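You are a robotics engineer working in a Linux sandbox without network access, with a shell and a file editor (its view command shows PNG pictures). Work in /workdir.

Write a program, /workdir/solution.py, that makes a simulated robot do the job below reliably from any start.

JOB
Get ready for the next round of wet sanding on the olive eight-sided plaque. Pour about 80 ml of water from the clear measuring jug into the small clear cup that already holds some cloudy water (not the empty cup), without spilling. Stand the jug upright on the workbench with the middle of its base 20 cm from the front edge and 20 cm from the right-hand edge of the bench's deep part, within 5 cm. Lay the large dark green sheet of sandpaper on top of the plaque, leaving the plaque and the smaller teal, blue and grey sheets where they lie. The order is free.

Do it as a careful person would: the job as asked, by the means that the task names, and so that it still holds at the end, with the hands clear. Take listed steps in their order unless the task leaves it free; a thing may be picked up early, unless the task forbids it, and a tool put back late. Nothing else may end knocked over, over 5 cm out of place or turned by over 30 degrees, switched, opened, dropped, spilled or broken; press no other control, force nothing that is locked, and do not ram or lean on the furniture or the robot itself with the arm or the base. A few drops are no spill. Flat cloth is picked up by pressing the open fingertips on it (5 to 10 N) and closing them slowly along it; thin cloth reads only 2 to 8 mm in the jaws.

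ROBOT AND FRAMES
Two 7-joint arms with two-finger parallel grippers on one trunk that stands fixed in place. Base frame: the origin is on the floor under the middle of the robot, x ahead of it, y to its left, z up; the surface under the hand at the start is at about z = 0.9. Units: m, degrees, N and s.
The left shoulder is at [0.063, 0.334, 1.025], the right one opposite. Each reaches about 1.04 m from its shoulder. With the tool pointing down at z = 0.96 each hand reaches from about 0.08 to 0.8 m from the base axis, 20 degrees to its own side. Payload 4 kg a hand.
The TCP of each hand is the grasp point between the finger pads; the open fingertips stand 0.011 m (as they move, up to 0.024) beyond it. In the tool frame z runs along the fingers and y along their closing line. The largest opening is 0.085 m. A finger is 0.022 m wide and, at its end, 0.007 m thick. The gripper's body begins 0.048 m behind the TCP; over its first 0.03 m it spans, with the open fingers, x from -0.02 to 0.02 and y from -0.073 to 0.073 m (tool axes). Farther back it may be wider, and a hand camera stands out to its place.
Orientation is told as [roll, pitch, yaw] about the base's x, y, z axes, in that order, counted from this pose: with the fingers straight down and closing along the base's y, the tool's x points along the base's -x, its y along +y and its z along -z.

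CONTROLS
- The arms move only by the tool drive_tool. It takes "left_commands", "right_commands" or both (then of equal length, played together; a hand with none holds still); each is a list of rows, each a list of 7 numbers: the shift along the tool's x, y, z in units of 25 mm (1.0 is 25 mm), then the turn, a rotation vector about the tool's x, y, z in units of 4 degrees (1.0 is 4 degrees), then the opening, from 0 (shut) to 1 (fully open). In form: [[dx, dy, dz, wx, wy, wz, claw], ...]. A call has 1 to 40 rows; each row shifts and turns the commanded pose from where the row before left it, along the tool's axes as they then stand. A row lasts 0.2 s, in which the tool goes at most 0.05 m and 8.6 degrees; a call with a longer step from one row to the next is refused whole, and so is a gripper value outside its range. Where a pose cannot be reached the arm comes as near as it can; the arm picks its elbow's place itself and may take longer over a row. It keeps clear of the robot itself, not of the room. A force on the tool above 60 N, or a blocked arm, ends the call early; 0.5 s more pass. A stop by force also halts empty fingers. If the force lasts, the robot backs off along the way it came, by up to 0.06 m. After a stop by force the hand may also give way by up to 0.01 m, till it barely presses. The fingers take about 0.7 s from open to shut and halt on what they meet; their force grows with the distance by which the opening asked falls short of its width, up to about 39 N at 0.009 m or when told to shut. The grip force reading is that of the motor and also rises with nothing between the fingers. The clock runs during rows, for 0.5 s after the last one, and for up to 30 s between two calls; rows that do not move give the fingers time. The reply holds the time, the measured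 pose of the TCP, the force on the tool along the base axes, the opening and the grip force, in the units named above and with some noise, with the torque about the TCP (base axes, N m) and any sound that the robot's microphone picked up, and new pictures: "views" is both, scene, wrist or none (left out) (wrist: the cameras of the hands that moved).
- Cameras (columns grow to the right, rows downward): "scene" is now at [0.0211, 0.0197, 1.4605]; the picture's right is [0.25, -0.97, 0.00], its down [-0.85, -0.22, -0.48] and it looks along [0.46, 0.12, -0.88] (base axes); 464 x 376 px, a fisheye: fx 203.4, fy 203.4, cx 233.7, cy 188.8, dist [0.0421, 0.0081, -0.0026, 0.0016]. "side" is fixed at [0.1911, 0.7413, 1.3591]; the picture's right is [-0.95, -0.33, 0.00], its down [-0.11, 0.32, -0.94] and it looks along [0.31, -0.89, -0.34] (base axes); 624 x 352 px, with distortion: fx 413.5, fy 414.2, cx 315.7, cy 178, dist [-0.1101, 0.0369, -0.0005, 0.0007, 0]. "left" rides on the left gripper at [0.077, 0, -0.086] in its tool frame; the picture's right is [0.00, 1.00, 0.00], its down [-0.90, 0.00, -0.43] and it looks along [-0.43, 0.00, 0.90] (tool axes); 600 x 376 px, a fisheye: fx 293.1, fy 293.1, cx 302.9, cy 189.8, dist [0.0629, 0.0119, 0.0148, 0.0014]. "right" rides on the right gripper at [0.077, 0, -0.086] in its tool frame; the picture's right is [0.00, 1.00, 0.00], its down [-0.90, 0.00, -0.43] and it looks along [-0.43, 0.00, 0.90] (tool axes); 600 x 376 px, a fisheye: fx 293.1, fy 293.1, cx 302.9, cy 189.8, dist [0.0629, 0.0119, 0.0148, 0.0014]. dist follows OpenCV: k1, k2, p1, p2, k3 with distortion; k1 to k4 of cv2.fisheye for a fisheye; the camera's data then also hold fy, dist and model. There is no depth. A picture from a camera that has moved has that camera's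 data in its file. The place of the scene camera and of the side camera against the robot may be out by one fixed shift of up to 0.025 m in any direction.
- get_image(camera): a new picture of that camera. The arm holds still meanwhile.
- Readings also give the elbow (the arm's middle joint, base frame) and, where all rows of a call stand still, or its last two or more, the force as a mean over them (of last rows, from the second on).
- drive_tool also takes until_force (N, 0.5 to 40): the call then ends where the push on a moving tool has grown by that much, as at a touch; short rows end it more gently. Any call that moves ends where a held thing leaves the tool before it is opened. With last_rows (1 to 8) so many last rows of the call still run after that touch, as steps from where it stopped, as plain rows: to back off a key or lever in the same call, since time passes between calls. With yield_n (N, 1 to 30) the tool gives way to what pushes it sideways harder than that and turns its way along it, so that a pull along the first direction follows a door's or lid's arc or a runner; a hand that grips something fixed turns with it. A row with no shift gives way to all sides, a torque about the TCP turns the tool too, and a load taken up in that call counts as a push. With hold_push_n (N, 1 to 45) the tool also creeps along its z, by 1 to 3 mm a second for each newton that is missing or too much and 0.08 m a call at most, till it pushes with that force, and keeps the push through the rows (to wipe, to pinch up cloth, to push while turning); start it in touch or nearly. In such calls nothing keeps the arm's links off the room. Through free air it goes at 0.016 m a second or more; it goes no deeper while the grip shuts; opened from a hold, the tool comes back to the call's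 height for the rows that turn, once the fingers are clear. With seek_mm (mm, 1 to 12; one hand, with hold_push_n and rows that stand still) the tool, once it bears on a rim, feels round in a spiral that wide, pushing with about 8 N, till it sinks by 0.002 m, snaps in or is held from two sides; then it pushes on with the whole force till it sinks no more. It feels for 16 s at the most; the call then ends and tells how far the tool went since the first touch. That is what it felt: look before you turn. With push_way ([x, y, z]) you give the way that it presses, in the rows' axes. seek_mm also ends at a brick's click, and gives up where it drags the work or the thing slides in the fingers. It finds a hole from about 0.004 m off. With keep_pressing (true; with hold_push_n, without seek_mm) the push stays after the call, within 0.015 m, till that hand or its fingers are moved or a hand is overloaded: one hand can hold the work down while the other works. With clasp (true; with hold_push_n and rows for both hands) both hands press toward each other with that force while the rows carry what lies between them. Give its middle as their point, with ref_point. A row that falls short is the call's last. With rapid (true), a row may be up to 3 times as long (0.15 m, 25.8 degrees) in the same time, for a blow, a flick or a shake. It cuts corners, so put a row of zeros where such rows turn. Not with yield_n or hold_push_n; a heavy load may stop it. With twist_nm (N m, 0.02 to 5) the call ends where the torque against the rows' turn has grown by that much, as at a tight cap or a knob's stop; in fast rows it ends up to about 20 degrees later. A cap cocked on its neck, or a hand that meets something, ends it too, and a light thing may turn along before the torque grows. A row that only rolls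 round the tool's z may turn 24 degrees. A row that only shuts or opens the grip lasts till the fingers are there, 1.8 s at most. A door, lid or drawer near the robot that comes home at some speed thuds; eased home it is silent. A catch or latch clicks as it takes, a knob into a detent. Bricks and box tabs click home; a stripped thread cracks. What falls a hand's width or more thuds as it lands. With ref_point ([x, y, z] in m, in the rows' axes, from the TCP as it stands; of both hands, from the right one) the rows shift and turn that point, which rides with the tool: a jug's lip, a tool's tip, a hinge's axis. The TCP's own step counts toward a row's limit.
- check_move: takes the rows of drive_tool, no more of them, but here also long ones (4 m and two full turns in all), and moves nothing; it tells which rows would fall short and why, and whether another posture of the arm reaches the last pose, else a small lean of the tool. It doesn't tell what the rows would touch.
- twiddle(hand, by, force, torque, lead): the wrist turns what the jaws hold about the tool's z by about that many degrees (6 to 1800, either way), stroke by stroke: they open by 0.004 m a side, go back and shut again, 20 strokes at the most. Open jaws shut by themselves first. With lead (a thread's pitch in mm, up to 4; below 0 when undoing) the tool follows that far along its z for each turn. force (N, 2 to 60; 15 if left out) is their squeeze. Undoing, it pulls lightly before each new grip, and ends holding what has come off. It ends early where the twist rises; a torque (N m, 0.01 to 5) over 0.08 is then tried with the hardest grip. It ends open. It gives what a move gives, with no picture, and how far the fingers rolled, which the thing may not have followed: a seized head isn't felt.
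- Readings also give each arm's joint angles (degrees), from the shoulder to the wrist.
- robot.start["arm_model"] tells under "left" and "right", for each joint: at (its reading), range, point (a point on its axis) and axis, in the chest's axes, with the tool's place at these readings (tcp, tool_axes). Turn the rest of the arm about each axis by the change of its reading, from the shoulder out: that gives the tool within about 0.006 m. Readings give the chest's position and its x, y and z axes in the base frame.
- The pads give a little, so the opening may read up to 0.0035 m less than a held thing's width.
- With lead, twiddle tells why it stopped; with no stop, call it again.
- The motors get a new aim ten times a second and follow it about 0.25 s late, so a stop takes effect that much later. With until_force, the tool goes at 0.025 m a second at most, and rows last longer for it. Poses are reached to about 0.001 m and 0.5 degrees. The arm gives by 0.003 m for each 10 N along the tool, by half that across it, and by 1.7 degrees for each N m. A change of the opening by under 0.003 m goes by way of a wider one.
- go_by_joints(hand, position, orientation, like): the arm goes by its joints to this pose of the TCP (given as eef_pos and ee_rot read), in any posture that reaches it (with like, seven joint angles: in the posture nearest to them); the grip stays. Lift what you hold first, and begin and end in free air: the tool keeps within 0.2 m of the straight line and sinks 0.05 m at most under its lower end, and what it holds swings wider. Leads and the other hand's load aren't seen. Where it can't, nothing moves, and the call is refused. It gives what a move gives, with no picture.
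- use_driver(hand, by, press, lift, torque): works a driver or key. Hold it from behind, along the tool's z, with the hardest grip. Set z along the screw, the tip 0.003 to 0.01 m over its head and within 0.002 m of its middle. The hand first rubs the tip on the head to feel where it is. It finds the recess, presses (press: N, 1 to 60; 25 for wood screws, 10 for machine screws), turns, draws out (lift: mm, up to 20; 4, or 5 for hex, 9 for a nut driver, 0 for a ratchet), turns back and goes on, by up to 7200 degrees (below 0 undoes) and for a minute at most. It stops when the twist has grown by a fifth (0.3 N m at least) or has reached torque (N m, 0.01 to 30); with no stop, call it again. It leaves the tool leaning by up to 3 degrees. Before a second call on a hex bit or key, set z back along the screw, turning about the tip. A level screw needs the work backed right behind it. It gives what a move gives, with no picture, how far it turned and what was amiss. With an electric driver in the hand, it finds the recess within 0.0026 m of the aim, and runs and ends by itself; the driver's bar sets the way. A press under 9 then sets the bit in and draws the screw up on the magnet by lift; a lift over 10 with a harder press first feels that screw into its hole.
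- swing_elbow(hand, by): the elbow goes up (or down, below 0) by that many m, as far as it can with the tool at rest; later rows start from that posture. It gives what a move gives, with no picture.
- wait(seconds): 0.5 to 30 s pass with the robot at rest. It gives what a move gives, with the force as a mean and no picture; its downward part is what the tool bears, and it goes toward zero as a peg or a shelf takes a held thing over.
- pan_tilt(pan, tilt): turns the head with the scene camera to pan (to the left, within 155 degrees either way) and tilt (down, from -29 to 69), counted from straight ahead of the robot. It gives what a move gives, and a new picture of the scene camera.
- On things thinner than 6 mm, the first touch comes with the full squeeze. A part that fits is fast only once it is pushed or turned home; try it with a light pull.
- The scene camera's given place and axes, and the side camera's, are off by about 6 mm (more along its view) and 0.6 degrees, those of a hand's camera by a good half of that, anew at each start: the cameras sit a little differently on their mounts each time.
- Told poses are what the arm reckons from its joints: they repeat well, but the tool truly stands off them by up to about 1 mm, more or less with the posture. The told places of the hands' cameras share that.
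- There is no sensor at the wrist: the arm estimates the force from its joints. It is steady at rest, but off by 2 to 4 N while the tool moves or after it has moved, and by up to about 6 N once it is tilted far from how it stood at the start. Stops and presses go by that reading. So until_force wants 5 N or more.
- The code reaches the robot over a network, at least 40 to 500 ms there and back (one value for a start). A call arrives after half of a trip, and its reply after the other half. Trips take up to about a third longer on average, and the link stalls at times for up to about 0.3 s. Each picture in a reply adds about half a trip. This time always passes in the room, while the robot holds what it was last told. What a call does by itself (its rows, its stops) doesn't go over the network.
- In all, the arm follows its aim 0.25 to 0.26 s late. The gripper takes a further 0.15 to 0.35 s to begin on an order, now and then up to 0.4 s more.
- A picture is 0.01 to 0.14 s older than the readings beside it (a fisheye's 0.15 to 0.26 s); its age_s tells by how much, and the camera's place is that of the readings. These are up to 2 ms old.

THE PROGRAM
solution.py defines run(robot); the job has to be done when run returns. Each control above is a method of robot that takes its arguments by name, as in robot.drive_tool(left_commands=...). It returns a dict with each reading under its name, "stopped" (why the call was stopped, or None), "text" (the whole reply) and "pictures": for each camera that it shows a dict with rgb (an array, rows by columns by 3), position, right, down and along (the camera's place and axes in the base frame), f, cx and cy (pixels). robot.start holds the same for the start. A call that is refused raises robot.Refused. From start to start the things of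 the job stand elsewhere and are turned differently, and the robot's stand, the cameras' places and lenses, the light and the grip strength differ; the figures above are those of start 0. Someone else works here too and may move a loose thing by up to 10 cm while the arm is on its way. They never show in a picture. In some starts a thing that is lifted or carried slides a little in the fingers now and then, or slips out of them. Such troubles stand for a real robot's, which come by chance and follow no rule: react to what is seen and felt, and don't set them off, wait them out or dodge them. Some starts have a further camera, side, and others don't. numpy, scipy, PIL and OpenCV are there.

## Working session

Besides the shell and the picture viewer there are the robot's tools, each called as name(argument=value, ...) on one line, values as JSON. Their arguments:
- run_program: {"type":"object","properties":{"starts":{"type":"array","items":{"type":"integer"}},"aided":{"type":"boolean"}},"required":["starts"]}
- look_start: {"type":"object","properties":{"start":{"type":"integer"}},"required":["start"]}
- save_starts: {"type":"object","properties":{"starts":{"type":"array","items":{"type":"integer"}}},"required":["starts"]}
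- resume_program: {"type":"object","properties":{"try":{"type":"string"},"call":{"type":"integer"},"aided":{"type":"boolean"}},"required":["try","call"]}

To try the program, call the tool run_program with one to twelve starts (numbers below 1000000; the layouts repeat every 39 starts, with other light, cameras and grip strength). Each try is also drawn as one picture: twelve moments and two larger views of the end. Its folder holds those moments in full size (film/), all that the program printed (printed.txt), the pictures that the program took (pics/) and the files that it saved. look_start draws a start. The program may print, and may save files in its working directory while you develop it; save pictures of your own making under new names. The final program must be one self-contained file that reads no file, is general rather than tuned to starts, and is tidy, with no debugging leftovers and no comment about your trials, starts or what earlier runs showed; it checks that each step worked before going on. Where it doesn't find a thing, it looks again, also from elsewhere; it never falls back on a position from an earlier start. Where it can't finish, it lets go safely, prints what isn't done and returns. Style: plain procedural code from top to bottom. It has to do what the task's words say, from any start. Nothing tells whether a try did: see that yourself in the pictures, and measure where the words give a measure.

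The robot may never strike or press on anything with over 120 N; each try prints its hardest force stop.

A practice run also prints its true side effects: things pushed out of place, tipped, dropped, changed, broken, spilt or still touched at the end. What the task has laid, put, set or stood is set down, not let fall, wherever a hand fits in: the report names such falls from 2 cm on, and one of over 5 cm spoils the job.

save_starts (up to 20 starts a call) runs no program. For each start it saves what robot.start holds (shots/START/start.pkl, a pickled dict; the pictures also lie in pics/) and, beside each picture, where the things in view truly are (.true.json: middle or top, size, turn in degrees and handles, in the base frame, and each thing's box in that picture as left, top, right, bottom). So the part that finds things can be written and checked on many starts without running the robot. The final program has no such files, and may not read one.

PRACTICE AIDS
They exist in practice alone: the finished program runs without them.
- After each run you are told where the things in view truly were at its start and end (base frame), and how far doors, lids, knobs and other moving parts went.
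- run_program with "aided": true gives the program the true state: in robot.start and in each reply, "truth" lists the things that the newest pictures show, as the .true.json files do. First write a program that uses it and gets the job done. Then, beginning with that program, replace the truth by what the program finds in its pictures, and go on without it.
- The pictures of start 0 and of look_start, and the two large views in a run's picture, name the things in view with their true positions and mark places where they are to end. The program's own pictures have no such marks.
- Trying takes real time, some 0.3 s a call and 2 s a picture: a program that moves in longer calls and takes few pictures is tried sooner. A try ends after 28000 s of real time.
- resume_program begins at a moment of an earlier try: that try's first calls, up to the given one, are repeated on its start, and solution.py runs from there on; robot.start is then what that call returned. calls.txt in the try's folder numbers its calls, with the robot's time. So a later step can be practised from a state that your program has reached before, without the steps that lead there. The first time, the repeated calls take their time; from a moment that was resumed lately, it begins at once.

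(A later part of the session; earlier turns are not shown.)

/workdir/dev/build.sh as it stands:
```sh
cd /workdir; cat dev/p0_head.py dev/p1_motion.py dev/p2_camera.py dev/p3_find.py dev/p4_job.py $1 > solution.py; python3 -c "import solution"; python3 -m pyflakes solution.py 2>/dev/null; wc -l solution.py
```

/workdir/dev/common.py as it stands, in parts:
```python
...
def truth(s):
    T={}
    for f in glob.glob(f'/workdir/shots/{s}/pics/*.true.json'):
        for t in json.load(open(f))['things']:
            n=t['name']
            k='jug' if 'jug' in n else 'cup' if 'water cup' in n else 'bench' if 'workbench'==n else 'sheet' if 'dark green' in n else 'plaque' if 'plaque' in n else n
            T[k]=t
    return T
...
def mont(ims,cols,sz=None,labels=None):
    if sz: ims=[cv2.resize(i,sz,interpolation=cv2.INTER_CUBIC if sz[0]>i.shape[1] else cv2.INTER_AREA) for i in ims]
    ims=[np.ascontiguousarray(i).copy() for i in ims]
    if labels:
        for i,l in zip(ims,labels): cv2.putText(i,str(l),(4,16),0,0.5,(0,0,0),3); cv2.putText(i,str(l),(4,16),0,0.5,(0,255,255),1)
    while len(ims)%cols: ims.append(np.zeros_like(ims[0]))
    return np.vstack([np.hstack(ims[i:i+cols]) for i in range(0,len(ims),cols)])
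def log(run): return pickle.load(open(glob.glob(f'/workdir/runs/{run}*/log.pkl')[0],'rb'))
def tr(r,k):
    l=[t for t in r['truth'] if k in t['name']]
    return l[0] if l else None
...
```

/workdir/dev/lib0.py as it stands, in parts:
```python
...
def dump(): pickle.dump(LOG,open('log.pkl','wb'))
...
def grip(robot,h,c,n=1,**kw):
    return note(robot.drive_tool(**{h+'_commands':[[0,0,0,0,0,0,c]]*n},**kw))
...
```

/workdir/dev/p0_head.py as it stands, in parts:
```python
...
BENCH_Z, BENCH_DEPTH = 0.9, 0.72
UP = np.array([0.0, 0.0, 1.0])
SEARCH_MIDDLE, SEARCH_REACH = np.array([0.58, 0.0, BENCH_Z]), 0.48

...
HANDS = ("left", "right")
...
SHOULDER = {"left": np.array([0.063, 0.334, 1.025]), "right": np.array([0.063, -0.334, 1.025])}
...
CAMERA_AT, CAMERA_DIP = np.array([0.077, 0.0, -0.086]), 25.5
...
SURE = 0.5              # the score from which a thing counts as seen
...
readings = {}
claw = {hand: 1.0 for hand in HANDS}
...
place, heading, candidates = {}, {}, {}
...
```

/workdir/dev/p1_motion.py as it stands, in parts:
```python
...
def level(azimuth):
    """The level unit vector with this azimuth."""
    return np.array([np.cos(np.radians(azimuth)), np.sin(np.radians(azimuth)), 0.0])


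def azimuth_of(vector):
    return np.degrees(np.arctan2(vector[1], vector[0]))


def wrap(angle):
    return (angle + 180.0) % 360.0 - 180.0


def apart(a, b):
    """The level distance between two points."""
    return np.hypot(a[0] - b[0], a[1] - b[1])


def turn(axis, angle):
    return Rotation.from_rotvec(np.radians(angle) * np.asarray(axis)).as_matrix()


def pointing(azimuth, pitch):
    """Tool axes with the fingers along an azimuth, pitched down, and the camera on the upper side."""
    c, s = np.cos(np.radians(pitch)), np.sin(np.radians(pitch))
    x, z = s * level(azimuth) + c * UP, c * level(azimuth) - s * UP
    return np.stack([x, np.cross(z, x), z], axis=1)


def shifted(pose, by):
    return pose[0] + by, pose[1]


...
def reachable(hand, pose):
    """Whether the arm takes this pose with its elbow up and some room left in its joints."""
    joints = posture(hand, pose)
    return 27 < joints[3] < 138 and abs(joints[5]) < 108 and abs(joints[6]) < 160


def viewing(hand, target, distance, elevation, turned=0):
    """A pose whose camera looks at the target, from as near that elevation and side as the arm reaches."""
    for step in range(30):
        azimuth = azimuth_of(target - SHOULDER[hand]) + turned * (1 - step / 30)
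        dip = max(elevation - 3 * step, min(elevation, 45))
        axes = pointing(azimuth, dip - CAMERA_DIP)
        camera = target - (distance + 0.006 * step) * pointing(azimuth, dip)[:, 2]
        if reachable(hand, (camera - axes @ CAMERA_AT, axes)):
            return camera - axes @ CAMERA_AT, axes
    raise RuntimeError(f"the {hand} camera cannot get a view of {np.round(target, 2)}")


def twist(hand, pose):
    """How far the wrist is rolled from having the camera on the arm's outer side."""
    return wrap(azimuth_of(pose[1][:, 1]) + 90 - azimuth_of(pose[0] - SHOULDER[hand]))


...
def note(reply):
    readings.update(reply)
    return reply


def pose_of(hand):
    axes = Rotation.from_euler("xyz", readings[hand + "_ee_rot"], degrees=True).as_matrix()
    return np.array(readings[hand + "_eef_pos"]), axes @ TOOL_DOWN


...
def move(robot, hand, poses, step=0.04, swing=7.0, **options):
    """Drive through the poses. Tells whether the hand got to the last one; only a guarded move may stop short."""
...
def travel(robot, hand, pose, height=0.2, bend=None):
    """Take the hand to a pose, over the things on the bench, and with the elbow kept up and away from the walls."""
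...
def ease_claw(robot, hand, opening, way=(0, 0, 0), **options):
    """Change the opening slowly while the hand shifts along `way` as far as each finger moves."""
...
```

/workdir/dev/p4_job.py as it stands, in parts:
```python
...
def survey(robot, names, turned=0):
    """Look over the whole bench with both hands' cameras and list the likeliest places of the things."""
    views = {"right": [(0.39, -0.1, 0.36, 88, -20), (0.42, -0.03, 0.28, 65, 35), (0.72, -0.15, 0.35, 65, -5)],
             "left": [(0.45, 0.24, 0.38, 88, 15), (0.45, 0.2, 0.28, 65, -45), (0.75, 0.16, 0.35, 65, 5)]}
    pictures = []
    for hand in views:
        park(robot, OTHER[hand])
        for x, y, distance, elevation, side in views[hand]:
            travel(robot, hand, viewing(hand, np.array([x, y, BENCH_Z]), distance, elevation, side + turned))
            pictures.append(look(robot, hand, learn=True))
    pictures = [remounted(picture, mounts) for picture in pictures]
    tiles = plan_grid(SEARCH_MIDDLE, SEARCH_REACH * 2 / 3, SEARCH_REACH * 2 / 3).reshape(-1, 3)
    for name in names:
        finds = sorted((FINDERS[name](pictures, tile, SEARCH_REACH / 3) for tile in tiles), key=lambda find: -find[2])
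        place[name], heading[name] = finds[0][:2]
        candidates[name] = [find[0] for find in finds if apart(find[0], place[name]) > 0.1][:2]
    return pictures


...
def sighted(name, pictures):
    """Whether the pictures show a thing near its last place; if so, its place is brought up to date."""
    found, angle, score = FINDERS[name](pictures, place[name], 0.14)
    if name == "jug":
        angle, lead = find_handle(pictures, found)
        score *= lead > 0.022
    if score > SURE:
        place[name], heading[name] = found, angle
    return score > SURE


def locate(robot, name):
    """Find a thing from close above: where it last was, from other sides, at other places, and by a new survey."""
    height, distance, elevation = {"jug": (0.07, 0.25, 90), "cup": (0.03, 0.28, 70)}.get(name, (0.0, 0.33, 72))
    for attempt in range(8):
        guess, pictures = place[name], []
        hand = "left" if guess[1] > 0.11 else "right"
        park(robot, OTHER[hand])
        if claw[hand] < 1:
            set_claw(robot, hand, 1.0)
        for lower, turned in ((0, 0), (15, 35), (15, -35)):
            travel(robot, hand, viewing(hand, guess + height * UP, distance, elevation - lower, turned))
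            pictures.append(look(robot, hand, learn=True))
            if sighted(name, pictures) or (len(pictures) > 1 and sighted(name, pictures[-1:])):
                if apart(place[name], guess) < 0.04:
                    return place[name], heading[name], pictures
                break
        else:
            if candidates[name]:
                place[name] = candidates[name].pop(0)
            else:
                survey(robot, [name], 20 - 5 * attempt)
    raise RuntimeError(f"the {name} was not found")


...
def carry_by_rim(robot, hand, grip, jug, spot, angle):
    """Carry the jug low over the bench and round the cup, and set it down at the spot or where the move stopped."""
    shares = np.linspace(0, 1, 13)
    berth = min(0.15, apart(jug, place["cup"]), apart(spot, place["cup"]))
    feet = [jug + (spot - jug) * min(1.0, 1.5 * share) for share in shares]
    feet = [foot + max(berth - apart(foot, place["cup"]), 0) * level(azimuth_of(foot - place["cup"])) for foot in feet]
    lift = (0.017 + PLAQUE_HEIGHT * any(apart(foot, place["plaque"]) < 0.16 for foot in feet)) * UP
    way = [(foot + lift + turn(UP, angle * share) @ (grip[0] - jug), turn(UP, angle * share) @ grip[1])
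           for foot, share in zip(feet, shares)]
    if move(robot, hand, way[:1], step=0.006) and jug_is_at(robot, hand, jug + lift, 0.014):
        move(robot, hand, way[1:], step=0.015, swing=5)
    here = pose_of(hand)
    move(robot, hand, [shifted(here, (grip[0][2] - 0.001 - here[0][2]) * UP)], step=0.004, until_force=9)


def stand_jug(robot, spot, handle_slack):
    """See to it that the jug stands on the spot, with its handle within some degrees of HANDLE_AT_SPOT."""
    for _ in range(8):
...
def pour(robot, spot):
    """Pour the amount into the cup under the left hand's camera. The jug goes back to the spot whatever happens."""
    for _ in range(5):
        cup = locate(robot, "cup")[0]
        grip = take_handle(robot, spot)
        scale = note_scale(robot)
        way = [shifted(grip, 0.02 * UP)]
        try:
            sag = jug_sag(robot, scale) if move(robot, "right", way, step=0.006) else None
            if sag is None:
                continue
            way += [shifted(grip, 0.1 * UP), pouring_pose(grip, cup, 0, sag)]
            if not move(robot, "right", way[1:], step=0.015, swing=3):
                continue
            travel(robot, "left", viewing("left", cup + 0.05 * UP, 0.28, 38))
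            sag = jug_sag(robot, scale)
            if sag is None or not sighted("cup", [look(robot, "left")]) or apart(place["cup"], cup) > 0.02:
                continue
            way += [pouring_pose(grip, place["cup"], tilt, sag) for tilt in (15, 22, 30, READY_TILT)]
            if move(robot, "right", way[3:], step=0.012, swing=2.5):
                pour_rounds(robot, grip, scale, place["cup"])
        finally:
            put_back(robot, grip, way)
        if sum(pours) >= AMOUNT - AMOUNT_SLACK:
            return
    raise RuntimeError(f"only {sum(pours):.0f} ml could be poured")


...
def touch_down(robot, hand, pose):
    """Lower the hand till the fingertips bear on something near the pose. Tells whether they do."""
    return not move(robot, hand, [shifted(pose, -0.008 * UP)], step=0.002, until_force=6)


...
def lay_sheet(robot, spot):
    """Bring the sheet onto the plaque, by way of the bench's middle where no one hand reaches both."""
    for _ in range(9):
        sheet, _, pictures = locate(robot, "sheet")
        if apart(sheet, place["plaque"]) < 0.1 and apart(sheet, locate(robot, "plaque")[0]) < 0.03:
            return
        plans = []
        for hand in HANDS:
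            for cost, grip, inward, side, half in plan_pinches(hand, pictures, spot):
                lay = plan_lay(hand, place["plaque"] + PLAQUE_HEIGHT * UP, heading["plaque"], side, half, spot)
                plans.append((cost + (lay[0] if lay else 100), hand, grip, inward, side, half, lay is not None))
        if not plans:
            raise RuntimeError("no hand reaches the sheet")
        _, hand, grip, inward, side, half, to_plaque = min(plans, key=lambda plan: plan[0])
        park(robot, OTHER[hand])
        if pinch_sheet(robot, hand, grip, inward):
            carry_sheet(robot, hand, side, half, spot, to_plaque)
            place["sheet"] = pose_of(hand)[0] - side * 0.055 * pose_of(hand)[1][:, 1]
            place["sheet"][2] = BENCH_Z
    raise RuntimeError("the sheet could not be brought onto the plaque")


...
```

```bash
cd /workdir && ls runs; ls runs/011_start51 runs/011_start51/film; cat runs/011_start51/notes.txt; cat runs/011_start40/notes.txt; cat dev/common.py
```

```text
003_start0
004_start0
005_start0
006_start30
006_start32
006_start37
007_start37
008_start16
009_start14
009_start32
010_start32
011_start40
011_start51
runs/011_start51:
calls.txt
film
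film.png
log.pkl
notes.txt
pics
printed.txt
solution.py

runs/011_start51/film:
00_0s.png
01_40s.png
02_71s.png
03_100s.png
04_124s.png
05_151s.png
06_190s.png
07_228s.png
08_285s.png
09_354s.png
10_423s.png
11_521s.png
24 71.9 spot 478,62 s0.89 err -2,-3
29 86.8 see cup 804,39 0d s0.83  err -0,0
34 94.9 see jug 499,301 -6d s0.84 l0.112 err -0,1 -0d
39 101.5 at 0,-1,0 s0.81
42 106.2 at 0,-1,0 s0.74
46 110.7 at -1,1,-0 s0.71
48 119.0 rim left -12 F 22.7
56 132.8 !unseen jug 499,301 -6d s0.12 l0.000 err 22,238 12d
60 140.8 !unseen jug 499,301 -6d s0.13 l0.002 err 22,238 12d
60 140.8 !unseen jug 499,301 -6d s0.24 l0.005 err 22,238 12d
64 153.4 !unseen jug 499,301 -6d s0.10 l0.014 err 22,238 12d
64 153.4 !unseen jug 499,301 -6d s0.15 l0.018 err 22,238 12d
68 164.1 !unseen jug 807,41 -6d s0.37 l0.002 err 331,-22 12d
72 170.5 !unseen jug 807,41 -6d s0.33 l0.073 err 331,-22 12d
72 170.5 !unseen jug 807,41 -6d s0.33 l0.025 err 331,-22 12d
76 179.6 !unseen jug 807,41 -6d s0.30 l0.047 err 331,-22 12d
76 179.6 !unseen jug 807,41 -6d s0.27 l0.011 err 331,-22 12d
79 185.4 !unseen jug 697,-123 -6d s0.29 l0.006 err 220,-186 12d
83 192.1 !unseen jug 697,-123 -6d s0.22 l0.012 err 220,-186 12d
83 192.1 !unseen jug 697,-123 -6d s0.28 l0.020 err 220,-186 12d
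87 202.4 !unseen jug 697,-123 -6d s0.19 l0.002 err 220,-186 12d
87 202.4 !unseen jug 697,-123 -6d s0.28 l0.010 err 220,-186 12d
114 267.9 see jug 476,63 -18d s0.85 l0.103 err -1,0 -0d
119 279.5 at -0,-0,0 s0.88
122 283.1 at -1,3,-1 s0.61
128 288.8 sag 2.2 w10.1 true 3.0
133 304.2 !slid None w10.1 true 10.7
137 318.5 !STOP pour:put_back stopped in row 5 (right hand): the force on the tool changed by as much as was asked; the 
146 338.0 see cup 804,40 0d s0.83  err -0,1
150 342.4 see jug 471,59 -14d s0.83 l0.087 err -1,1 1d
155 354.1 at -0,-0,-0 s0.87
158 357.7 at -2,4,-2 s0.60
164 363.5 sag 2.2 w10.1 true 3.3
169 379.4 sag 2.2 w10.1 true 3.2
171 380.8 see cup 801,40 0d s0.72  err -3,1
175 388.2 vol 66.7 s0.84 rim0.55
177 389.8 sag 2.2 w9.5 true 3.6
181 397.7 vol 122.9 s0.87 rim0.54
183 399.3 sag 1.8 w9.5 true 3.0
187 406.4 vol 150.5 s0.88 rim0.52
192 424.8 !STOP pour:put_back stopped in row 6 (right hand): the force on the tool changed by as much as was asked; the 
200 445.0 see jug 469,59 -14d s0.84 l0.080 err -1,0 1d
203 448.8 see plaque 655,39 104d s0.90  err -3,2
206 452.4 see sheet 769,-296 62d s0.93  err -0,1 open 1.0 top 0.905
216 484.2 pinch right in 62 z-1.00 w2.0
221 491.3 see plaque 657,37 106d s0.81  err -1,0
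227 506.8 laid right in 104 lean 25
232 515.6 see sheet 645,26 126d s0.85  err 1,2 open 0.95 top 0.942
235 517.9 see plaque 656,39 106d s0.52  err -2,2
236 521.3 pours [56.3 27.6] cpu 19
24 72.0 spot 430,15 s0.97 err -0,1
29 87.5 see cup 665,-137 0d s0.84  err -0,-1
34 96.6 see jug 625,125 -145d s0.83 l0.091 err 0,-1 -1d
39 105.6 at -0,-1,0 s0.82
42 110.2 at -1,-1,0 s0.77
46 114.8 at 0,-0,-2 s0.69
48 124.7 rim left 127 F 34.3
56 140.0 !unseen jug 625,125 -145d s0.24 l0.010 err 194,111 -128d
60 147.3 !unseen jug 625,125 -145d s0.17 l0.015 err 194,111 -128d
60 147.3 !unseen jug 625,125 -145d s0.32 l0.036 err 194,111 -128d
64 158.8 !unseen jug 625,125 -145d s0.15 l0.024 err 194,111 -128d
64 158.8 !unseen jug 625,125 -145d s0.21 l0.012 err 194,111 -128d
68 168.3 !unseen jug 653,-160 -145d s0.40 l0.029 err 222,-174 -128d
72 176.8 !unseen jug 653,-160 -145d s0.40 l0.018 err 222,-174 -128d
72 176.8 !unseen jug 653,-160 -145d s0.43 l0.009 err 222,-174 -128d
76 188.4 !unseen jug 653,-160 -145d s0.39 l0.015 err 222,-174 -128d
76 188.4 !unseen jug 653,-160 -145d s0.38 l0.010 err 222,-174 -128d
80 198.5 see plaque 783,329 150d s0.88  err 2,0
84 206.0 see sheet 718,-347 62d s0.93  err -1,-0 open 1.0 top 0.905
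94 236.7 pinch right in 62 z-1.00 w1.6
103 259.1 laid right in 148 lean 0
108 268.2 see sheet 399,212 150d s0.63  err 1,-1 open 1.0 top 0.916
118 292.8 pinch left in 240 z-1.00 w1.6
123 302.2 see plaque 782,332 156d s0.59  err 1,3
129 317.9 laid left in 330 lean 10
134 326.6 see sheet 779,332 62d s0.77  err 2,-1 open 0.92 top 0.942
136 328.1 see plaque 782,328 150d s0.49  err 1,-1
137 331.4 pours [] cpu 15
import pickle, json, glob
import numpy as np
def truth(s):
    T={}
    for f in glob.glob(f'/workdir/shots/{s}/pics/*.true.json'):
        for t in json.load(open(f))['things']:
            n=t['name']
            k='jug' if 'jug' in n else 'cup' if 'water cup' in n else 'bench' if 'workbench'==n else 'sheet' if 'dark green' in n else 'plaque' if 'plaque' in n else n
            T[k]=t
    return T
def start(s): return pickle.load(open(f'/workdir/shots/{s}/start.pkl','rb'))
import cv2
def mont(ims,cols,sz=None,labels=None):
    if sz: ims=[cv2.resize(i,sz,interpolation=cv2.INTER_CUBIC if sz[0]>i.shape[1] else cv2.INTER_AREA) for i in ims]
    ims=[np.ascontiguousarray(i).copy() for i in ims]
    if labels:
        for i,l in zip(ims,labels): cv2.putText(i,str(l),(4,16),0,0.5,(0,0,0),3); cv2.putText(i,str(l),(4,16),0,0.5,(0,255,255),1)
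    while len(ims)%cols: ims.append(np.zeros_like(ims[0]))
    return np.vstack([np.hstack(ims[i:i+cols]) for i in range(0,len(ims),cols)])
def log(run): return pickle.load(open(glob.glob(f'/workdir/runs/{run}*/log.pkl')[0],'rb'))
def tr(r,k):
    l=[t for t in r['truth'] if k in t['name']]
    return l[0] if l else None
from scipy.spatial.transform import Rotation as Rot
def project(p,X):
    X=np.asarray(X,float)-p['position']
    x,y,z=X@p['right'],X@p['down'],X@p['along']
    k=p['dist']
    if p['model']=='fisheye':
        r=np.hypot(x,y)+1e-12; t=np.arctan2(r,z); t2=t*t
        s=t*(1+t2*(k[0]+t2*(k[1]+t2*(k[2]+t2*k[3]))))/r
    else:
        r2=(x*x+y*y)/z**2; s=(1+k[0]*r2+k[1]*r2*r2)/z
    return np.stack([p['cx']+p['f']*x*s,p['cy']+p['fy']*y*s],-1)
def rays(p,uv):
    uv=np.asarray(uv,float)
    x,y=(uv[...,0]-p['cx'])/p['f'],(uv[...,1]-p['cy'])/p['fy']; k=p['dist']
    rd=np.hypot(x,y)+1e-12; T=np.linspace(0,1.6,400); t=np.interp(rd,T*(1+k[0]*T**2+k[1]*T**4+k[2]*T**6+k[3]*T**8),T)
    s=np.sin(t)/rd
    return (x*s)[...,None]*p['right']+(y*s)[...,None]*p['down']+np.cos(t)[...,None]*p['along']
def hit(p,uv,z):
    d=rays(p,uv); return p['position']+d*((z-p['position'][2])/d[...,2])[...,None]
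def adjust(p,c):
    A=np.stack([p['right'],p['down'],p['along']],1); B=A@Rot.from_rotvec(c[3:]).as_matrix()
    return {**p,'position':p['position']+A@c[:3],'right':B[:,0],'down':B[:,1],'along':B[:,2]}
def warp(p,X,img=None):
    uv=project(p,X).astype(np.float32)
    return cv2.remap(p['rgb'] if img is None else img,uv[...,0],uv[...,1],cv2.INTER_CUBIC)
def grid(x0,x1,y0,y1,z,res):
    x,y=np.meshgrid(np.arange(x1,x0,-res),np.arange(y1,y0,-res),indexing='ij')
    return np.stack([x,y,np.full_like(x,z)],-1)
def calib(P):
    from scipy.optimize import least_squares
    G=grid(0.2,1.0,-0.6,0.6,0.9,0.001); sift=cv2.SIFT_create(contrastThreshold=0.015); F=[]
    for p in P:
        g=cv2.cvtColor(warp(p,G),cv2.COLOR_RGB2GRAY); k,d=sift.detectAndCompute(g,cv2.erode((g>50).astype(np.uint8),np.ones((5,5))))
        X=np.array([[1.0-a.pt[1]*0.001,0.6-a.pt[0]*0.001,0.9] for a in k]); F.append((X,d))
    M=[]
    for i in range(len(P)):
        for j in range(i):
            m=cv2.BFMatcher(crossCheck=True).match(F[i][1],F[j][1])
            a=F[i][0][[x.queryIdx for x in m]]; b=F[j][0][[x.trainIdx for x in m]]
            ok=(np.linalg.norm(a-b,axis=1)<0.012)&(np.linalg.norm(a-P[i]['position'],axis=1)<0.45)&(np.linalg.norm(a-P[j]['position'],axis=1)<0.45)
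            if ok.sum()>5: M.append((i,j,project(P[i],a[ok]),project(P[j],b[ok])))
    def res(c):
        Q=[adjust(p,c) for p in P]
        return np.concatenate([(hit(Q[i],a,0.9)-hit(Q[j],b,0.9))[:,:2].ravel()*1000 for i,j,a,b in M]+[c[:3]/0.004,c[3:]/0.008])
    r=least_squares(res,np.zeros(6),loss='cauchy',f_scale=0.7,x_scale=0.003)
    print('calib n',len(r.fun)//2,'med',np.median(abs(res(np.zeros(6)))).round(2),np.median(abs(r.fun)).round(2),(r.x[:3]*1000).round(1),np.degrees(r.x[3:]).round(2))
    return r.x
```

```bash
cd /workdir && python3 - <<'E'
import sys; sys.path.insert(0,'/workdir/dev')
from common import *
ims=[];lab=[]
for run,idx in (('011_start51',(221,232,235)),('011_start40',(123,134,136))):
    L=log(run)
    for i in idx:
        for c,p in L[i][1]['pictures'].items(): ims.append(p['rgb']); lab.append(f'{run} {i} {c}')
    print(tr(L[idx[1]][1],'dark green'))
    print(tr(L[idx[1]][1],'plaque'))
cv2.imwrite('/tmp/a.png',mont(ims,3,None,lab)[...,::-1])
E
```

```text
{'name': 'dark green eight-hundred-grit sandpaper', 'centre': [0.644, 0.024, 0.921], 'corners': [[0.711, 0.002, 0.942], [0.651, 0.11, 0.915], [0.564, 0.045, 0.924], [0.645, -0.05, 0.938]], 'top_z': 0.942, 'own_corners': [[0.564, 0.045, 0.924], [0.645, -0.05, 0.938], [0.711, 0.002, 0.942], [0.651, 0.11, 0.915]], 'lies_open': 0.95}
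{'name': 'green resin and wood plaque', 'centre': [0.658, 0.037, 0.907], 'size': [0.11, 0.197, 0.014], 'yaw': -178.0, 'tilt': 0, 'foot_top_z': [0.9, 0.914]}
{'name': 'dark green eight-hundred-grit sandpaper', 'centre': [0.777, 0.333, 0.921], 'corners': [[0.846, 0.368, 0.932], [0.755, 0.397, 0.942], [0.699, 0.302, 0.914], [0.796, 0.253, 0.917]], 'top_z': 0.942, 'own_corners': [[0.796, 0.253, 0.917], [0.846, 0.368, 0.932], [0.755, 0.397, 0.942], [0.699, 0.302, 0.914]], 'lies_open': 0.92}
{'name': 'green resin and wood plaque', 'centre': [0.781, 0.329, 0.907], 'size': [0.11, 0.197, 0.014], 'yaw': 48.0, 'tilt': 0, 'foot_top_z': [0.9, 0.914]}
```

View /tmp/a.png

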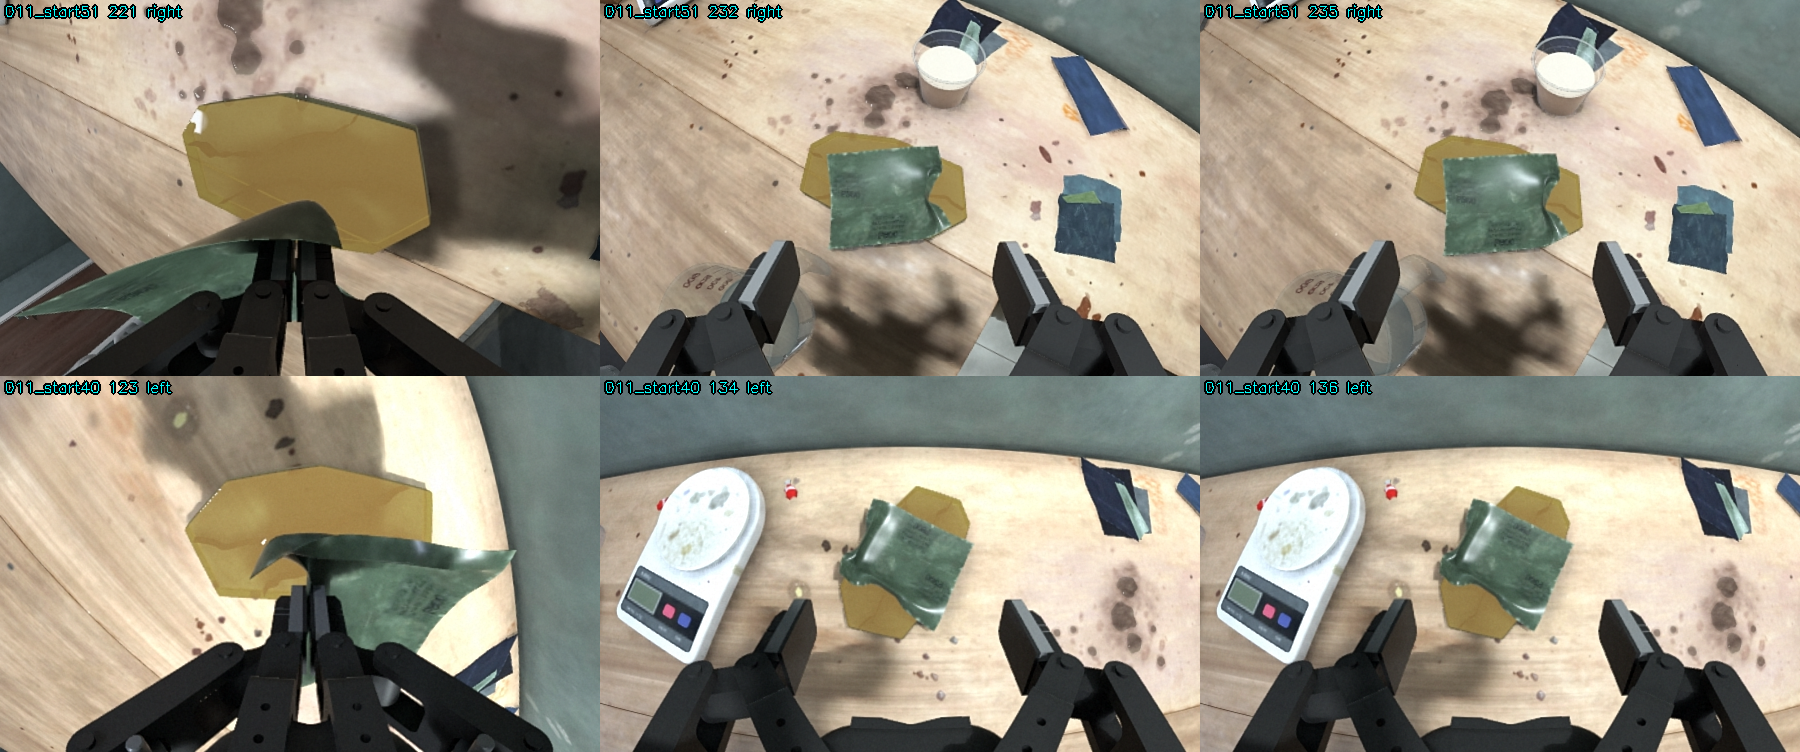

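```bash
cd /workdir && python3 - <<'E'
import re
p='dev/p1_motion.py'; s=open(p).read()
s=s.replace('''    raise RuntimeError(f"the {hand} camera cannot get a view of {np.round(target, 2)}")''','''    return viewing(hand, target + 0.2 * (SEARCH_MIDDLE - target), distance, elevation, turned)''')
open(p,'w').write(s)
p='dev/p4_job.py'; s=open(p).read()
s=s.replace('''        place[name], heading[name] = found, angle
    return score > SURE''','''        place[name], heading[name], candidates[name] = found, angle, []
    return score > SURE''')
s=s.replace("for attempt in range(8):\n        guess","for count in range(8):\n        guess").replace("20 - 5 * attempt","20 - 5 * count")
s=s.replace('''step=0.004, until_force=9)


def stand_jug''','''step=0.004, until_force=9)
    place["jug"] = on_bench(here[0] + here[1] @ grip[1].T @ (jug - grip[0]))


def stand_jug''')
s=s.replace('''            place["sheet"] = pose_of(hand)[0] - side * 0.055 * pose_of(hand)[1][:, 1]
            place["sheet"][2] = BENCH_Z
''','''            place["sheet"] = on_bench(pose_of(hand)[0] - side * 0.055 * pose_of(hand)[1][:, 1])
''')
open(p,'w').write(s)
p='dev/p1_motion.py'; s=open(p).read()
s=s.replace('''def turn(axis, angle):''','''def on_bench(point):
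    return np.array([point[0], point[1], BENCH_Z])


def turn(axis, angle):''')
open(p,'w').write(s)
E
python3 - <<'E'
exec(open('/workdir/dev/off.py').read())
import itertools
for h in HANDS:
  for d,e in ((0.25,90),(0.28,70),(0.33,72),(0.28,38),(0.38,88),(0.33,57)):
    for t in (0,35,-35,55,-65):
      for x in np.arange(0.0,1.2,0.15):
        for y in np.arange(-0.7,0.71,0.2):
          viewing(h,np.array([x,y,0.93]),d,e,t)
print('ok')
E
sed -n 205,238p runs/011_start51/calls.txt | cut -c1-150; sed -n 108,137p runs/011_start40/calls.txt | cut -c1-150
```

```text
205 452.4 s wait
206 452.5 s get_image
207 454.3 s drive_tool
208 459.0 s go_by_joints
209 460.4 s drive_tool
210 461.6 s wait
211 461.8 s get_image
212 463.1 s drive_tool
213 465.8 s drive_tool
214 481.5 s drive_tool
215 482.3 s drive_tool
216 484.2 s drive_tool
217 486.3 s drive_tool
218 488.4 s go_by_joints
219 490.2 s drive_tool
220 491.3 s wait
221 491.5 s get_image
222 493.5 s drive_tool
223 495.8 s drive_tool
224 496.7 s drive_tool
225 504.1 s drive_tool
226 505.0 s drive_tool
227 506.8 s drive_tool
228 508.3 s drive_tool
229 509.8 s drive_tool
230 514.5 s go_by_joints
231 515.6 s wait
232 515.8 s get_image
233 516.8 s drive_tool
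234 517.9 s wait
235 518.1 s get_image
236 521.3 s go_by_joints
108 268.4 s get_image
109 271.0 s drive_tool
110 274.0 s go_by_joints
111 275.5 s drive_tool
112 276.6 s wait
113 276.8 s get_image
114 278.2 s drive_tool
115 280.5 s drive_tool
116 290.1 s drive_tool
117 291.0 s drive_tool
118 292.8 s drive_tool
119 294.8 s drive_tool
120 299.2 s go_by_joints
121 301.0 s drive_tool
122 302.2 s wait
123 302.4 s get_image
124 304.6 s drive_tool
125 307.2 s drive_tool
126 308.1 s drive_tool
127 315.1 s drive_tool
128 316.0 s drive_tool
129 317.9 s drive_tool
130 319.8 s drive_tool
131 321.0 s drive_tool
132 325.5 s go_by_joints
133 326.6 s wait
134 326.8 s get_image
135 328.1 s wait
136 328.3 s get_image
137 331.4 s go_by_jointsTraceback (most recent call last):
  File "<stdin>", line 8, in <module>
  File "p1_motion", line 77, in viewing
  File "p1_motion", line 77, in viewing
  File "p1_motion", line 77, in viewing
  [Previous line repeated 989 more times]
  File "p1_motion", line 75, in viewing
  File "p1_motion", line 64, in reachable
  File "p1_motion", line 53, in posture
  File "p1_motion", line 35, in pointing
    a = moveaxis(a, axisa, -1)
    source = normalize_axis_tuple(source, a.ndim, 'source')
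    axis = tuple(normalize_axis_index(ax, ndim, argname) for ax in axis)
                ^^^^^^^^^^^^^^^^^^^^^^^^^^^^^^^^^^^^^^^^^^^^^^^^^^^^^^^^
RecursionError: maximum recursion depth exceeded
```

```bash
cd /workdir && python3 - <<'E'
exec(open('/workdir/dev/off.py').read())
def v(hand, target, distance, elevation, turned=0):
    for step in range(30):
        azimuth = azimuth_of(target - SHOULDER[hand]) + turned * (1 - step / 30)
        dip = max(elevation - 3 * step, min(elevation, 45))
        axes = pointing(azimuth, dip - CAMERA_DIP)
        camera = target - (distance + 0.006 * step) * pointing(azimuth, dip)[:, 2]
        if reachable(hand, (camera - axes @ CAMERA_AT, axes)): return step
    return -1
rs=np.arange(0.1,1.15,0.06); print(' '*16,' '.join('%3d'%round(100*r) for r in rs))
for d,e,z in ((0.25,90,.07),(0.25,75,.07),(0.28,70,.03),(0.28,55,.03),(0.33,72,0),(0.33,57,0),(0.28,38,.05)):
    for t in (0,35):
        print('%.2f %2d %3d     '%(d,e,t),' '.join('%3d'%v('left',on_bench(SHOULDER['left'])+r*level(-20)+z*UP,d,e,t) for r in rs))
for s in range(39):
    T=truth(s); print(s,' '.join('%s %.2f,%.2f'%(k[0],*T[k]['centre'][:2]) for k in('jug','cup','plaque','sheet') if k in T), '%.2f'%apart(T['cup']['centre'],SHOULDER['left']) if 'cup' in T else '')
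E
```

```text
                  10  16  22  28  34  40  46  52  58  64  70  76  82  88  94 100 106 112
0.25 90   0       -1  -1   0   0   0   0   0   0   0   0   0   0   2   4   7   9  11  14
0.25 90  35       -1   0   0   0   0   0   0   0   0   0   0   1   4   6   9  11  13  15
0.25 75   0       -1  -1  -1   0   0   0   0   0   0   0   0   0   0   0   2   4   6   9
0.25 75  35       -1   0   0   0   0   0   0   0   0   0   0   0   0   2   4   7   9  14
0.28 70   0       -1  -1  -1  -1  -1   0   0   0   0   0   0   0   0   0   0   2   4   6
0.28 70  35       -1   0   0   0   0   0   0   0   0   0   0   0   0   0   3   5   7  11
0.28 55   0       -1  -1  -1  -1  -1  -1  -1  -1  -1   0   0   0   0   0   0   0   0   2
0.28 55  35       -1  -1  -1   0   0   0   0   0   0   0   0   0   0   0   0   2   5  11
0.33 72   0       -1  -1  -1  -1   0   0   0   0   0   0   0   0   0   0   0   2   4   6
0.33 72  35       -1  -1   0   0   0   0   0   0   0   0   0   0   0   0   3   5   7   9
0.33 57   0       -1  -1  -1  -1  -1  -1  -1  -1  -1   0   0   0   0   0   0   0   0   1
0.33 57  35       -1  -1   0   0   0   0   0   0   0   0   0   0   0   0   0   1   4   9
0.28 38   0       -1  -1  -1  -1  -1  -1  -1  -1  -1  -1  -1   0   0   0   0   0   0   0
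0.28 38  35       -1  -1  -1  -1  -1  -1  -1  -1   0   0   0   0   0   0   0   0   3   8
0 j 0.36,-0.04 c 0.75,-0.07 p 0.67,0.14 s 0.72,-0.35 0.80
1 j 0.61,0.12 c 0.67,-0.14 p 0.78,0.33 s 0.72,-0.35 0.76
2 j 0.45,-0.04 c 0.71,-0.03 p 0.88,0.26 s 0.72,-0.35 0.74
3 j 0.53,0.12 c 0.75,-0.05 p 0.80,0.18 s 0.77,-0.35 0.79
4 j 0.34,0.10 c 0.67,-0.02 p 0.90,0.36 s 0.77,-0.30 0.70
5 j 0.42,0.23 c 0.76,-0.15 p 0.68,0.08 s 0.72,-0.35 0.85
6 j 0.55,0.01 c 0.71,-0.03 p 0.84,0.28 s 0.72,-0.35 0.74
7 j 0.59,-0.04 c 0.81,-0.04 p 0.79,0.14 s 0.77,-0.35 0.83
8 j 0.52,-0.09 c 0.76,-0.01 p 0.77,0.27 s 0.77,-0.35 0.77
9 j 0.37,0.20 c 0.67,-0.12 p 0.69,0.33 s 0.72,-0.35 0.75
10 j 0.51,-0.07 c 0.81,-0.05 p 0.84,0.31 s 0.77,-0.30 0.84
11 j 0.52,0.09 c 0.70,-0.12 p 0.73,0.22 s 0.72,-0.40 0.78
12 j 0.51,0.30 c 0.80,0.04 p 0.66,0.04 s 0.77,-0.30 0.80
13 j 0.59,-0.01 c 0.69,-0.17 p 0.85,0.24 s 0.72,-0.40 0.80
14 j 0.48,-0.06 c 0.69,-0.02 p 0.69,0.30 s 0.72,-0.35 0.72
15 j 0.57,-0.07 c 0.74,-0.07 p 0.77,0.26 s 0.77,-0.35 0.79
16 j 0.41,0.24 c 0.86,-0.11 p 0.68,0.31 s 0.72,-0.35 0.91
17 j 0.56,0.14 c 0.78,-0.02 p 0.85,0.21 s 0.77,-0.35 0.80
18 j 0.48,0.14 c 0.78,-0.11 p 0.71,0.08 s 0.72,-0.35 0.84
19 j 0.37,0.24 c 0.62,-0.08 p 0.72,0.26 s 0.72,-0.35 0.69
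20 j 0.39,-0.08 c 0.81,-0.13 p 0.72,0.23 s 0.72,-0.35 0.88
21 j 0.46,0.17 c 0.78,-0.15 p 0.82,0.37 s 0.72,-0.35 0.86
22 j 0.38,-0.07 c 0.65,-0.10 p 0.73,0.12 s 0.72,-0.35 0.73
23 j 0.50,0.01 c 0.80,-0.14 p 0.64,0.28 s 0.72,-0.35 0.87
24 j 0.32,0.01 c 0.65,-0.05 p 0.78,0.27 s 0.72,-0.40 0.70
25 j 0.61,0.11 c 0.78,-0.07 p 0.90,0.33 s 0.77,-0.30 0.82
26 j 0.36,0.12 c 0.65,-0.01 p 0.81,0.24 s 0.72,-0.35 0.68
27 j 0.42,-0.10 c 0.65,-0.04 p 0.85,0.27 s 0.72,-0.35 0.70
28 j 0.44,-0.13 c 0.75,0.00 p 0.73,0.28 s 0.77,-0.35 0.77
29 j 0.75,-0.03 c 0.85,-0.19 p 0.86,0.32 s 0.77,-0.35 0.95
30 j 0.35,-0.10 c 0.60,-0.14 p 0.68,0.06 s 0.72,-0.35 0.72
31 j 0.50,0.12 c 0.76,-0.18 p 0.71,-0.02 s 0.77,-0.40 0.87
32 j 0.63,-0.12 c 0.91,-0.18 p 0.93,0.23 s 0.77,-0.40 0.99
33 j 0.64,-0.03 c 0.68,-0.17 p 0.81,0.13 s 0.77,-0.40 0.79
34 j 0.55,0.10 c 0.80,-0.00 p 0.80,0.24 s 0.77,-0.30 0.81
35 j 0.68,0.25 c 0.66,0.00 p 0.91,0.28 s 0.77,-0.30 0.69
36 j 0.52,0.17 c 0.72,-0.12 p 0.75,0.26 s 0.72,-0.35 0.80
37 j 0.74,0.06 c 0.90,-0.08 p 0.80,0.36 s 0.77,-0.30 0.94
38 j 0.34,0.19 c 0.84,-0.13 p 0.66,-0.01 s 0.72,-0.35 0.91
```

```bash
cd /workdir && python3 - <<'E'
exec(open('/workdir/dev/off.py').read())
L=log('011_start51')
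for i,(t,r) in enumerate(L):
    for h in HANDS:
        if i and h in r['pictures']:
            p=r['pictures'][h]
            print(i,t,h,r[h+'_eef_pos'],np.round(p['position'],3),'dip %.0f az %.0f'%(np.degrees(np.arcsin(-p['along'][2])),azimuth_of(p['along'])))
T=truth(12)
for k,t in T.items(): print(k,t.get('centre',t.get('top')),t.get('size'),t.get('foot_top_z'))
E
```

```text
4 find_spot:survey right [0.3505, -0.1117, 1.1477] [ 0.377 -0.105  1.259] dip 88 az 20
8 find_spot:survey right [0.3948, -0.1274, 1.0393] [ 0.39  -0.145  1.153] dip 65 az 76
12 find_spot:survey right [0.5916, -0.1741, 1.1034] [ 0.574 -0.178  1.217] dip 65 az 10
16 find_spot:survey left [0.4083, 0.2392, 1.1676] [0.437 0.239 1.28 ] dip 88 az 6
20 find_spot:survey left [0.4063, 0.2912, 1.0399] [0.399 0.306 1.154] dip 65 az -64
24 find_spot:survey left [0.6213, 0.181, 1.1029] [0.604 0.183 1.217] dip 65 az -9
29 pour:locate right [0.7239, -0.0006, 1.0778] [ 0.716 -0.005  1.193] dip 70 az 27
34 stand_jug:locate left [0.4666, 0.3029, 1.1096] [0.5  0.3  1.22] dip 90 az 138
39 stand_jug:jug_is_at left [0.5043, 0.3493, 1.0785] [0.582 0.347 1.165] dip 64 az -177
42 stand_jug:jug_is_at left [0.5041, 0.3487, 1.0178] [0.582 0.346 1.104] dip 64 az -177
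46 carry_by_rim:jug_is_at left [0.5035, 0.3494, 1.0345] [0.581 0.347 1.121] dip 64 az -178
56 stand_jug:locate left [0.466, 0.3032, 1.1092] [0.498 0.3   1.22 ] dip 90 az 112
60 stand_jug:locate left [0.4404, 0.2659, 1.0963] [0.443 0.267 1.212] dip 75 az 30
64 stand_jug:locate left [0.447, 0.3435, 1.0963] [0.449 0.342 1.212] dip 75 az -40
68 stand_jug:locate right [0.7569, 0.0153, 1.1207] [0.769 0.021 1.235] dip 81 az 28
72 stand_jug:locate right [0.7751, -0.0182, 1.0962] [ 0.776 -0.017  1.211] dip 75 az 63
76 stand_jug:locate right [0.7406, 0.0505, 1.096] [0.742 0.05  1.211] dip 75 az -9
79 stand_jug:locate right [0.6658, -0.1334, 1.109] [ 0.696 -0.124  1.219] dip 90 az -65
83 stand_jug:locate right [0.6564, -0.1773, 1.096] [ 0.658 -0.176  1.211] dip 75 az 53
87 stand_jug:locate right [0.6316, -0.1045, 1.0959] [ 0.633 -0.106  1.211] dip 75 az -16
90 locate:survey right [0.3526, -0.1177, 1.1479] [ 0.378 -0.106  1.259] dip 88 az 30
94 locate:survey right [0.4119, -0.1308, 1.0395] [ 0.41  -0.149  1.153] dip 65 az 86
98 locate:survey right [0.5983, -0.1962, 1.1032] [ 0.581 -0.202  1.217] dip 65 az 20
102 locate:survey left [0.4091, 0.2319, 1.1675] [0.437 0.237 1.28 ] dip 88 az 14
106 locate:survey left [0.3913, 0.2815, 1.0394] [0.381 0.295 1.154] dip 65 az -54
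110 locate:survey left [0.6196, 0.1581, 1.1032] [0.602 0.157 1.218] dip 65 az 1
114 stand_jug:locate right [0.4524, 0.0402, 1.1094] [0.475 0.062 1.219] dip 90 az -115
119 take_handle:jug_is_at right [0.5309, -0.0324, 0.9931] [ 0.507 -0.101  1.083] dip 35 az 72
122 take_handle:jug_is_at right [0.5513, 0.0281, 0.9812] [ 0.528 -0.04   1.071] dip 35 az 72
125 pour:note_scale right [0.5513, 0.028, 0.982] [ 0.529 -0.04   1.072] dip 36 az 72
128 pour:jug_sag right [0.5513, 0.0287, 1.0004] [ 0.527 -0.039  1.091] dip 36 az 71
133 pour:jug_sag right [0.8632, -0.0871, 1.0756] [ 0.802 -0.125  1.166] dip 36 az 31
146 pour:locate right [0.725, -0.0002, 1.0774] [ 0.718 -0.004  1.192] dip 70 az 27
150 stand_jug:locate right [0.4525, 0.0402, 1.1093] [0.475 0.062 1.22 ] dip 90 az 70
155 take_handle:jug_is_at right [0.5336, -0.0308, 0.9931] [ 0.516 -0.101  1.083] dip 35 az 76
158 take_handle:jug_is_at right [0.5484, 0.0314, 0.9808] [ 0.531 -0.039  1.071] dip 35 az 77
161 pour:note_scale right [0.5481, 0.0317, 0.9811] [ 0.532 -0.039  1.071] dip 35 az 77
164 pour:jug_sag right [0.5492, 0.0313, 1.0015] [ 0.53  -0.038  1.092] dip 35 az 76
169 pour:jug_sag right [0.864, -0.0875, 1.0775] [ 0.802 -0.125  1.168] dip 35 az 30
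171 pour left [0.6614, 0.0963, 1.0287] [0.599 0.121 1.122] dip 38 az -22
175 pour_rounds:volume_in_cup left [0.6614, 0.0964, 1.0287] [0.599 0.121 1.122] dip 38 az -22
177 pour_rounds:jug_sag right [0.8584, -0.0815, 1.0845] [ 0.768 -0.067  1.155] dip 27 az 5
181 pour_rounds:volume_in_cup left [0.6614, 0.0964, 1.0287] [0.599 0.121 1.122] dip 38 az -22
183 pour_rounds:jug_sag right [0.8573, -0.0806, 1.0828] [ 0.766 -0.066  1.152] dip 27 az 5
187 pour_rounds:volume_in_cup left [0.6614, 0.0963, 1.0287] [0.599 0.121 1.122] dip 38 az -22
200 stand_jug:locate right [0.448, 0.0374, 1.1095] [0.47  0.059 1.22 ] dip 90 az -9
203 locate right [0.5695, -0.0138, 1.0998] [ 0.566 -0.016  1.215] dip 72 az 32
206 lay_sheet:locate right [0.67, -0.3001, 1.0998] [ 0.666 -0.301  1.215] dip 72 az 4
211 lay_sheet:pinch_sheet right [0.7395, -0.3473, 0.9631] [ 0.803 -0.382  1.052] dip 67 az 152
221 lay_sheet:carry_sheet right [0.6676, -0.011, 0.9995] [ 0.75  -0.028  1.077] dip 55 az 152
232 lay_sheet:locate right [0.5759, -0.032, 1.1] [ 0.572 -0.034  1.215] dip 72 az 31
235 lay_sheet:locate right [0.5731, -0.0153, 1.0983] [ 0.569 -0.018  1.213] dip 72 az 32
jug [0.513, 0.298, 0.962] [0.148, 0.1, 0.125] [0.9, 1.025]
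cup [0.804, 0.039, 0.936] [0.078, 0.078, 0.071] [0.9, 0.971]
bench [0.64, 0.512, 0.9] [1.295, 0.72] None
sheet [0.769, -0.297, 0.902] None None
plaque [0.658, 0.037, 0.907] [0.11, 0.197, 0.014] [0.9, 0.914]
```

```bash
cd /workdir && python3 - <<'E'
import re
p='dev/p1_motion.py'; s=open(p).read()
a=s.index('def viewing('); b=s.index('def twist(')
s=s[:a]+'''def viewing(hand, target, height, dip, turned=0):
    """A pose whose camera looks at the target from this high over it, and as near that dip and side as the arm reaches."""
    for steeper, aside in sorted(product(range(-45, 31, 3), range(-39, 40, 3)), key=np.linalg.norm):
        azimuth, slope = azimuth_of(target - SHOULDER[hand]) + turned + 2 * aside, max(dip + steeper, 30)
        sight, axes = pointing(azimuth, slope)[:, 2], pointing(azimuth, slope - CAMERA_DIP)
        pose = target + height * sight / sight[2] - axes @ CAMERA_AT, axes
        if reachable(hand, pose):
            return pose
    raise RuntimeError(f"the {hand} camera cannot get a view of {np.round(target, 2)}")


'''+s[b:]
open(p,'w').write(s)
p='dev/p4_job.py'; s=open(p).read()
s=s.replace('''(0.42, -0.03, 0.28, 65, 35), (0.72, -0.15, 0.35, 65, -5)]''','''(0.42, -0.03, 0.29, 68, 35), (0.72, -0.15, 0.32, 65, -5)]''')
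s=s.replace('''(0.45, 0.2, 0.28, 65, -45), (0.75, 0.16, 0.35, 65, 5)]''','''(0.45, 0.2, 0.29, 68, -45), (0.75, 0.16, 0.32, 65, 5)]''')
s=s.replace('''        for x, y, distance, elevation, side in views[hand]:
            travel(robot, hand, viewing(hand, np.array([x, y, BENCH_Z]), distance, elevation, side + turned))''','''        for x, y, height, dip, side in views[hand]:
            travel(robot, hand, viewing(hand, np.array([x, y, BENCH_Z]), height, dip, side + turned))''')
s=s.replace('''    height, distance, elevation = {"jug": (0.07, 0.25, 90), "cup": (0.03, 0.28, 70)}.get(name, (0.0, 0.33, 72))
''','''    dip = 90 if name == "jug" else 72
''')
s=s.replace("viewing(hand, guess + height * UP, distance, elevation - lower, turned)","viewing(hand, guess, 0.315, dip - lower, turned)")
s=s.replace('''viewing("left", cup + 0.05 * UP, 0.28, 38)''','''viewing("left", cup + 0.05 * UP, 0.172, 38, -5)''')
open(p,'w').write(s)
E
python3 - <<'E'
exec(open('/workdir/dev/off.py').read())
rs=np.arange(0.04,1.2,0.08); print(' '*11,' '.join('%7d'%round(100*r) for r in rs))
for d,e,z,t in ((0.315,90,0,0),(0.315,75,0,35),(0.315,72,0,0),(0.315,57,0,35),(0.172,38,.05,-5)):
    o=[]
    for r in rs:
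        try:
            p=viewing('left',on_bench(SHOULDER['left'])+r*level(-20)+z*UP,d,e,t); o.append('%3.0f/%3.0f'%(np.degrees(np.arctan2(-p[1][2,2],p[1][2,0]))+25.5,wrap(azimuth_of(p[1][:,1])+90+20)))
        except RuntimeError: o.append('   -   ')
    print('%.2f %2d %3d'%(d,e,t),' '.join(o))
E
```

```text
                  4      12      20      28      36      44      52      60      68      76      84      92     100     108     116
0.32 90   0 105/ -0  96/  0  90/  0  90/  0  90/  0  90/  0  90/  0  90/  0  90/  0  90/  0  84/  0  75/  0  66/  0  57/  0  51/  0
0.32 75  35 105/ 35  78/ 47  75/ 35  75/ 35  75/ 35  75/ 35  75/ 35  75/ 35  75/ 35  75/ 35  75/ 35  69/ 29  63/ 23  57/ 11  51/  5
0.32 72   0    -     96/  0  81/-18  75/ -6  72/  0  72/  0  72/  0  72/  0  72/  0  72/  0  72/  0  72/  0  66/  0  57/  0  51/  0
0.32 57  35    -     72/ 59  63/ 41  57/ 35  57/ 35  57/ 35  57/ 35  57/ 35  57/ 35  57/ 35  57/ 35  57/ 35  54/ 35  51/ 23  48/ 17
0.17 38  -5    -       -     59/-53  53/-47  47/-41  41/-41  41/-35  44/-23  38/-17  38/ -5  38/ -5  38/ -5  38/ -5  38/ -5  38/ -5
```

```bash
cd /workdir && sed -i 's/np.array(\[0.58, 0.0, BENCH_Z\]), 0.48/np.array([0.64, 0.0, BENCH_Z]), 0.48/' dev/p0_head.py && cat > dev/x1.py <<'E'

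import pickle
LOG=[]
def snap(robot,tag,cams=('left',)):
    note(robot.wait(seconds=0.5))
    for c in cams:
        r=robot.get_image(camera=c); LOG.append((tag,{**readings,**r}))
    t=[x for x in r['truth'] if 'dark green' in x['name']]
    print(tag,readings['time_s'],readings['right_force'],readings['right_width'],t and (t[0]['centre'],t[0]['lies_open'],[c[2] for c in t[0]['own_corners']],t[0]['top_z']))
def run(robot):
    note(robot.start); LOG.append(('start',{'pictures':{}}))
    try:
        hand='right'; claw[hand]=0.0; inward,lean=104,25
        here=pose_of(hand); pose=shifted(here,-((0.09 - 0.001 * lean) * UP + 0.0003 * (40 - lean) * level(inward)))
        ax=pointing(-70,15); tgt=np.array([0.665,0.01,0.925]); cam=tgt-0.24*pointing(-70,40.5)[:,2]
        travel(robot,'left',(cam-ax@CAMERA_AT,ax))
        snap(robot,'before',HANDS)
        move(robot, hand, [shifted(pose, 0.014 * UP)], step=0.01)
        touch_down(robot, hand, pose)
        snap(robot,'down',HANDS)
        move(robot, hand, [shifted(pose_of(hand), 0.002 * UP)])
        ease_claw(robot, hand, 0.4, np.sin(np.radians(lean)) * UP - level(inward))
        snap(robot,'open',HANDS)
        move(robot, hand, [shifted(pose_of(hand), 0.04 * UP)], step=0.008)
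        snap(robot,'up',HANDS)
        note(robot.wait(seconds=20))
        snap(robot,'later',HANDS)
    finally: pickle.dump(LOG,open('log.pkl','wb'))
E
sh dev/build.sh dev/x1.py
```

```text
898 solution.py
```

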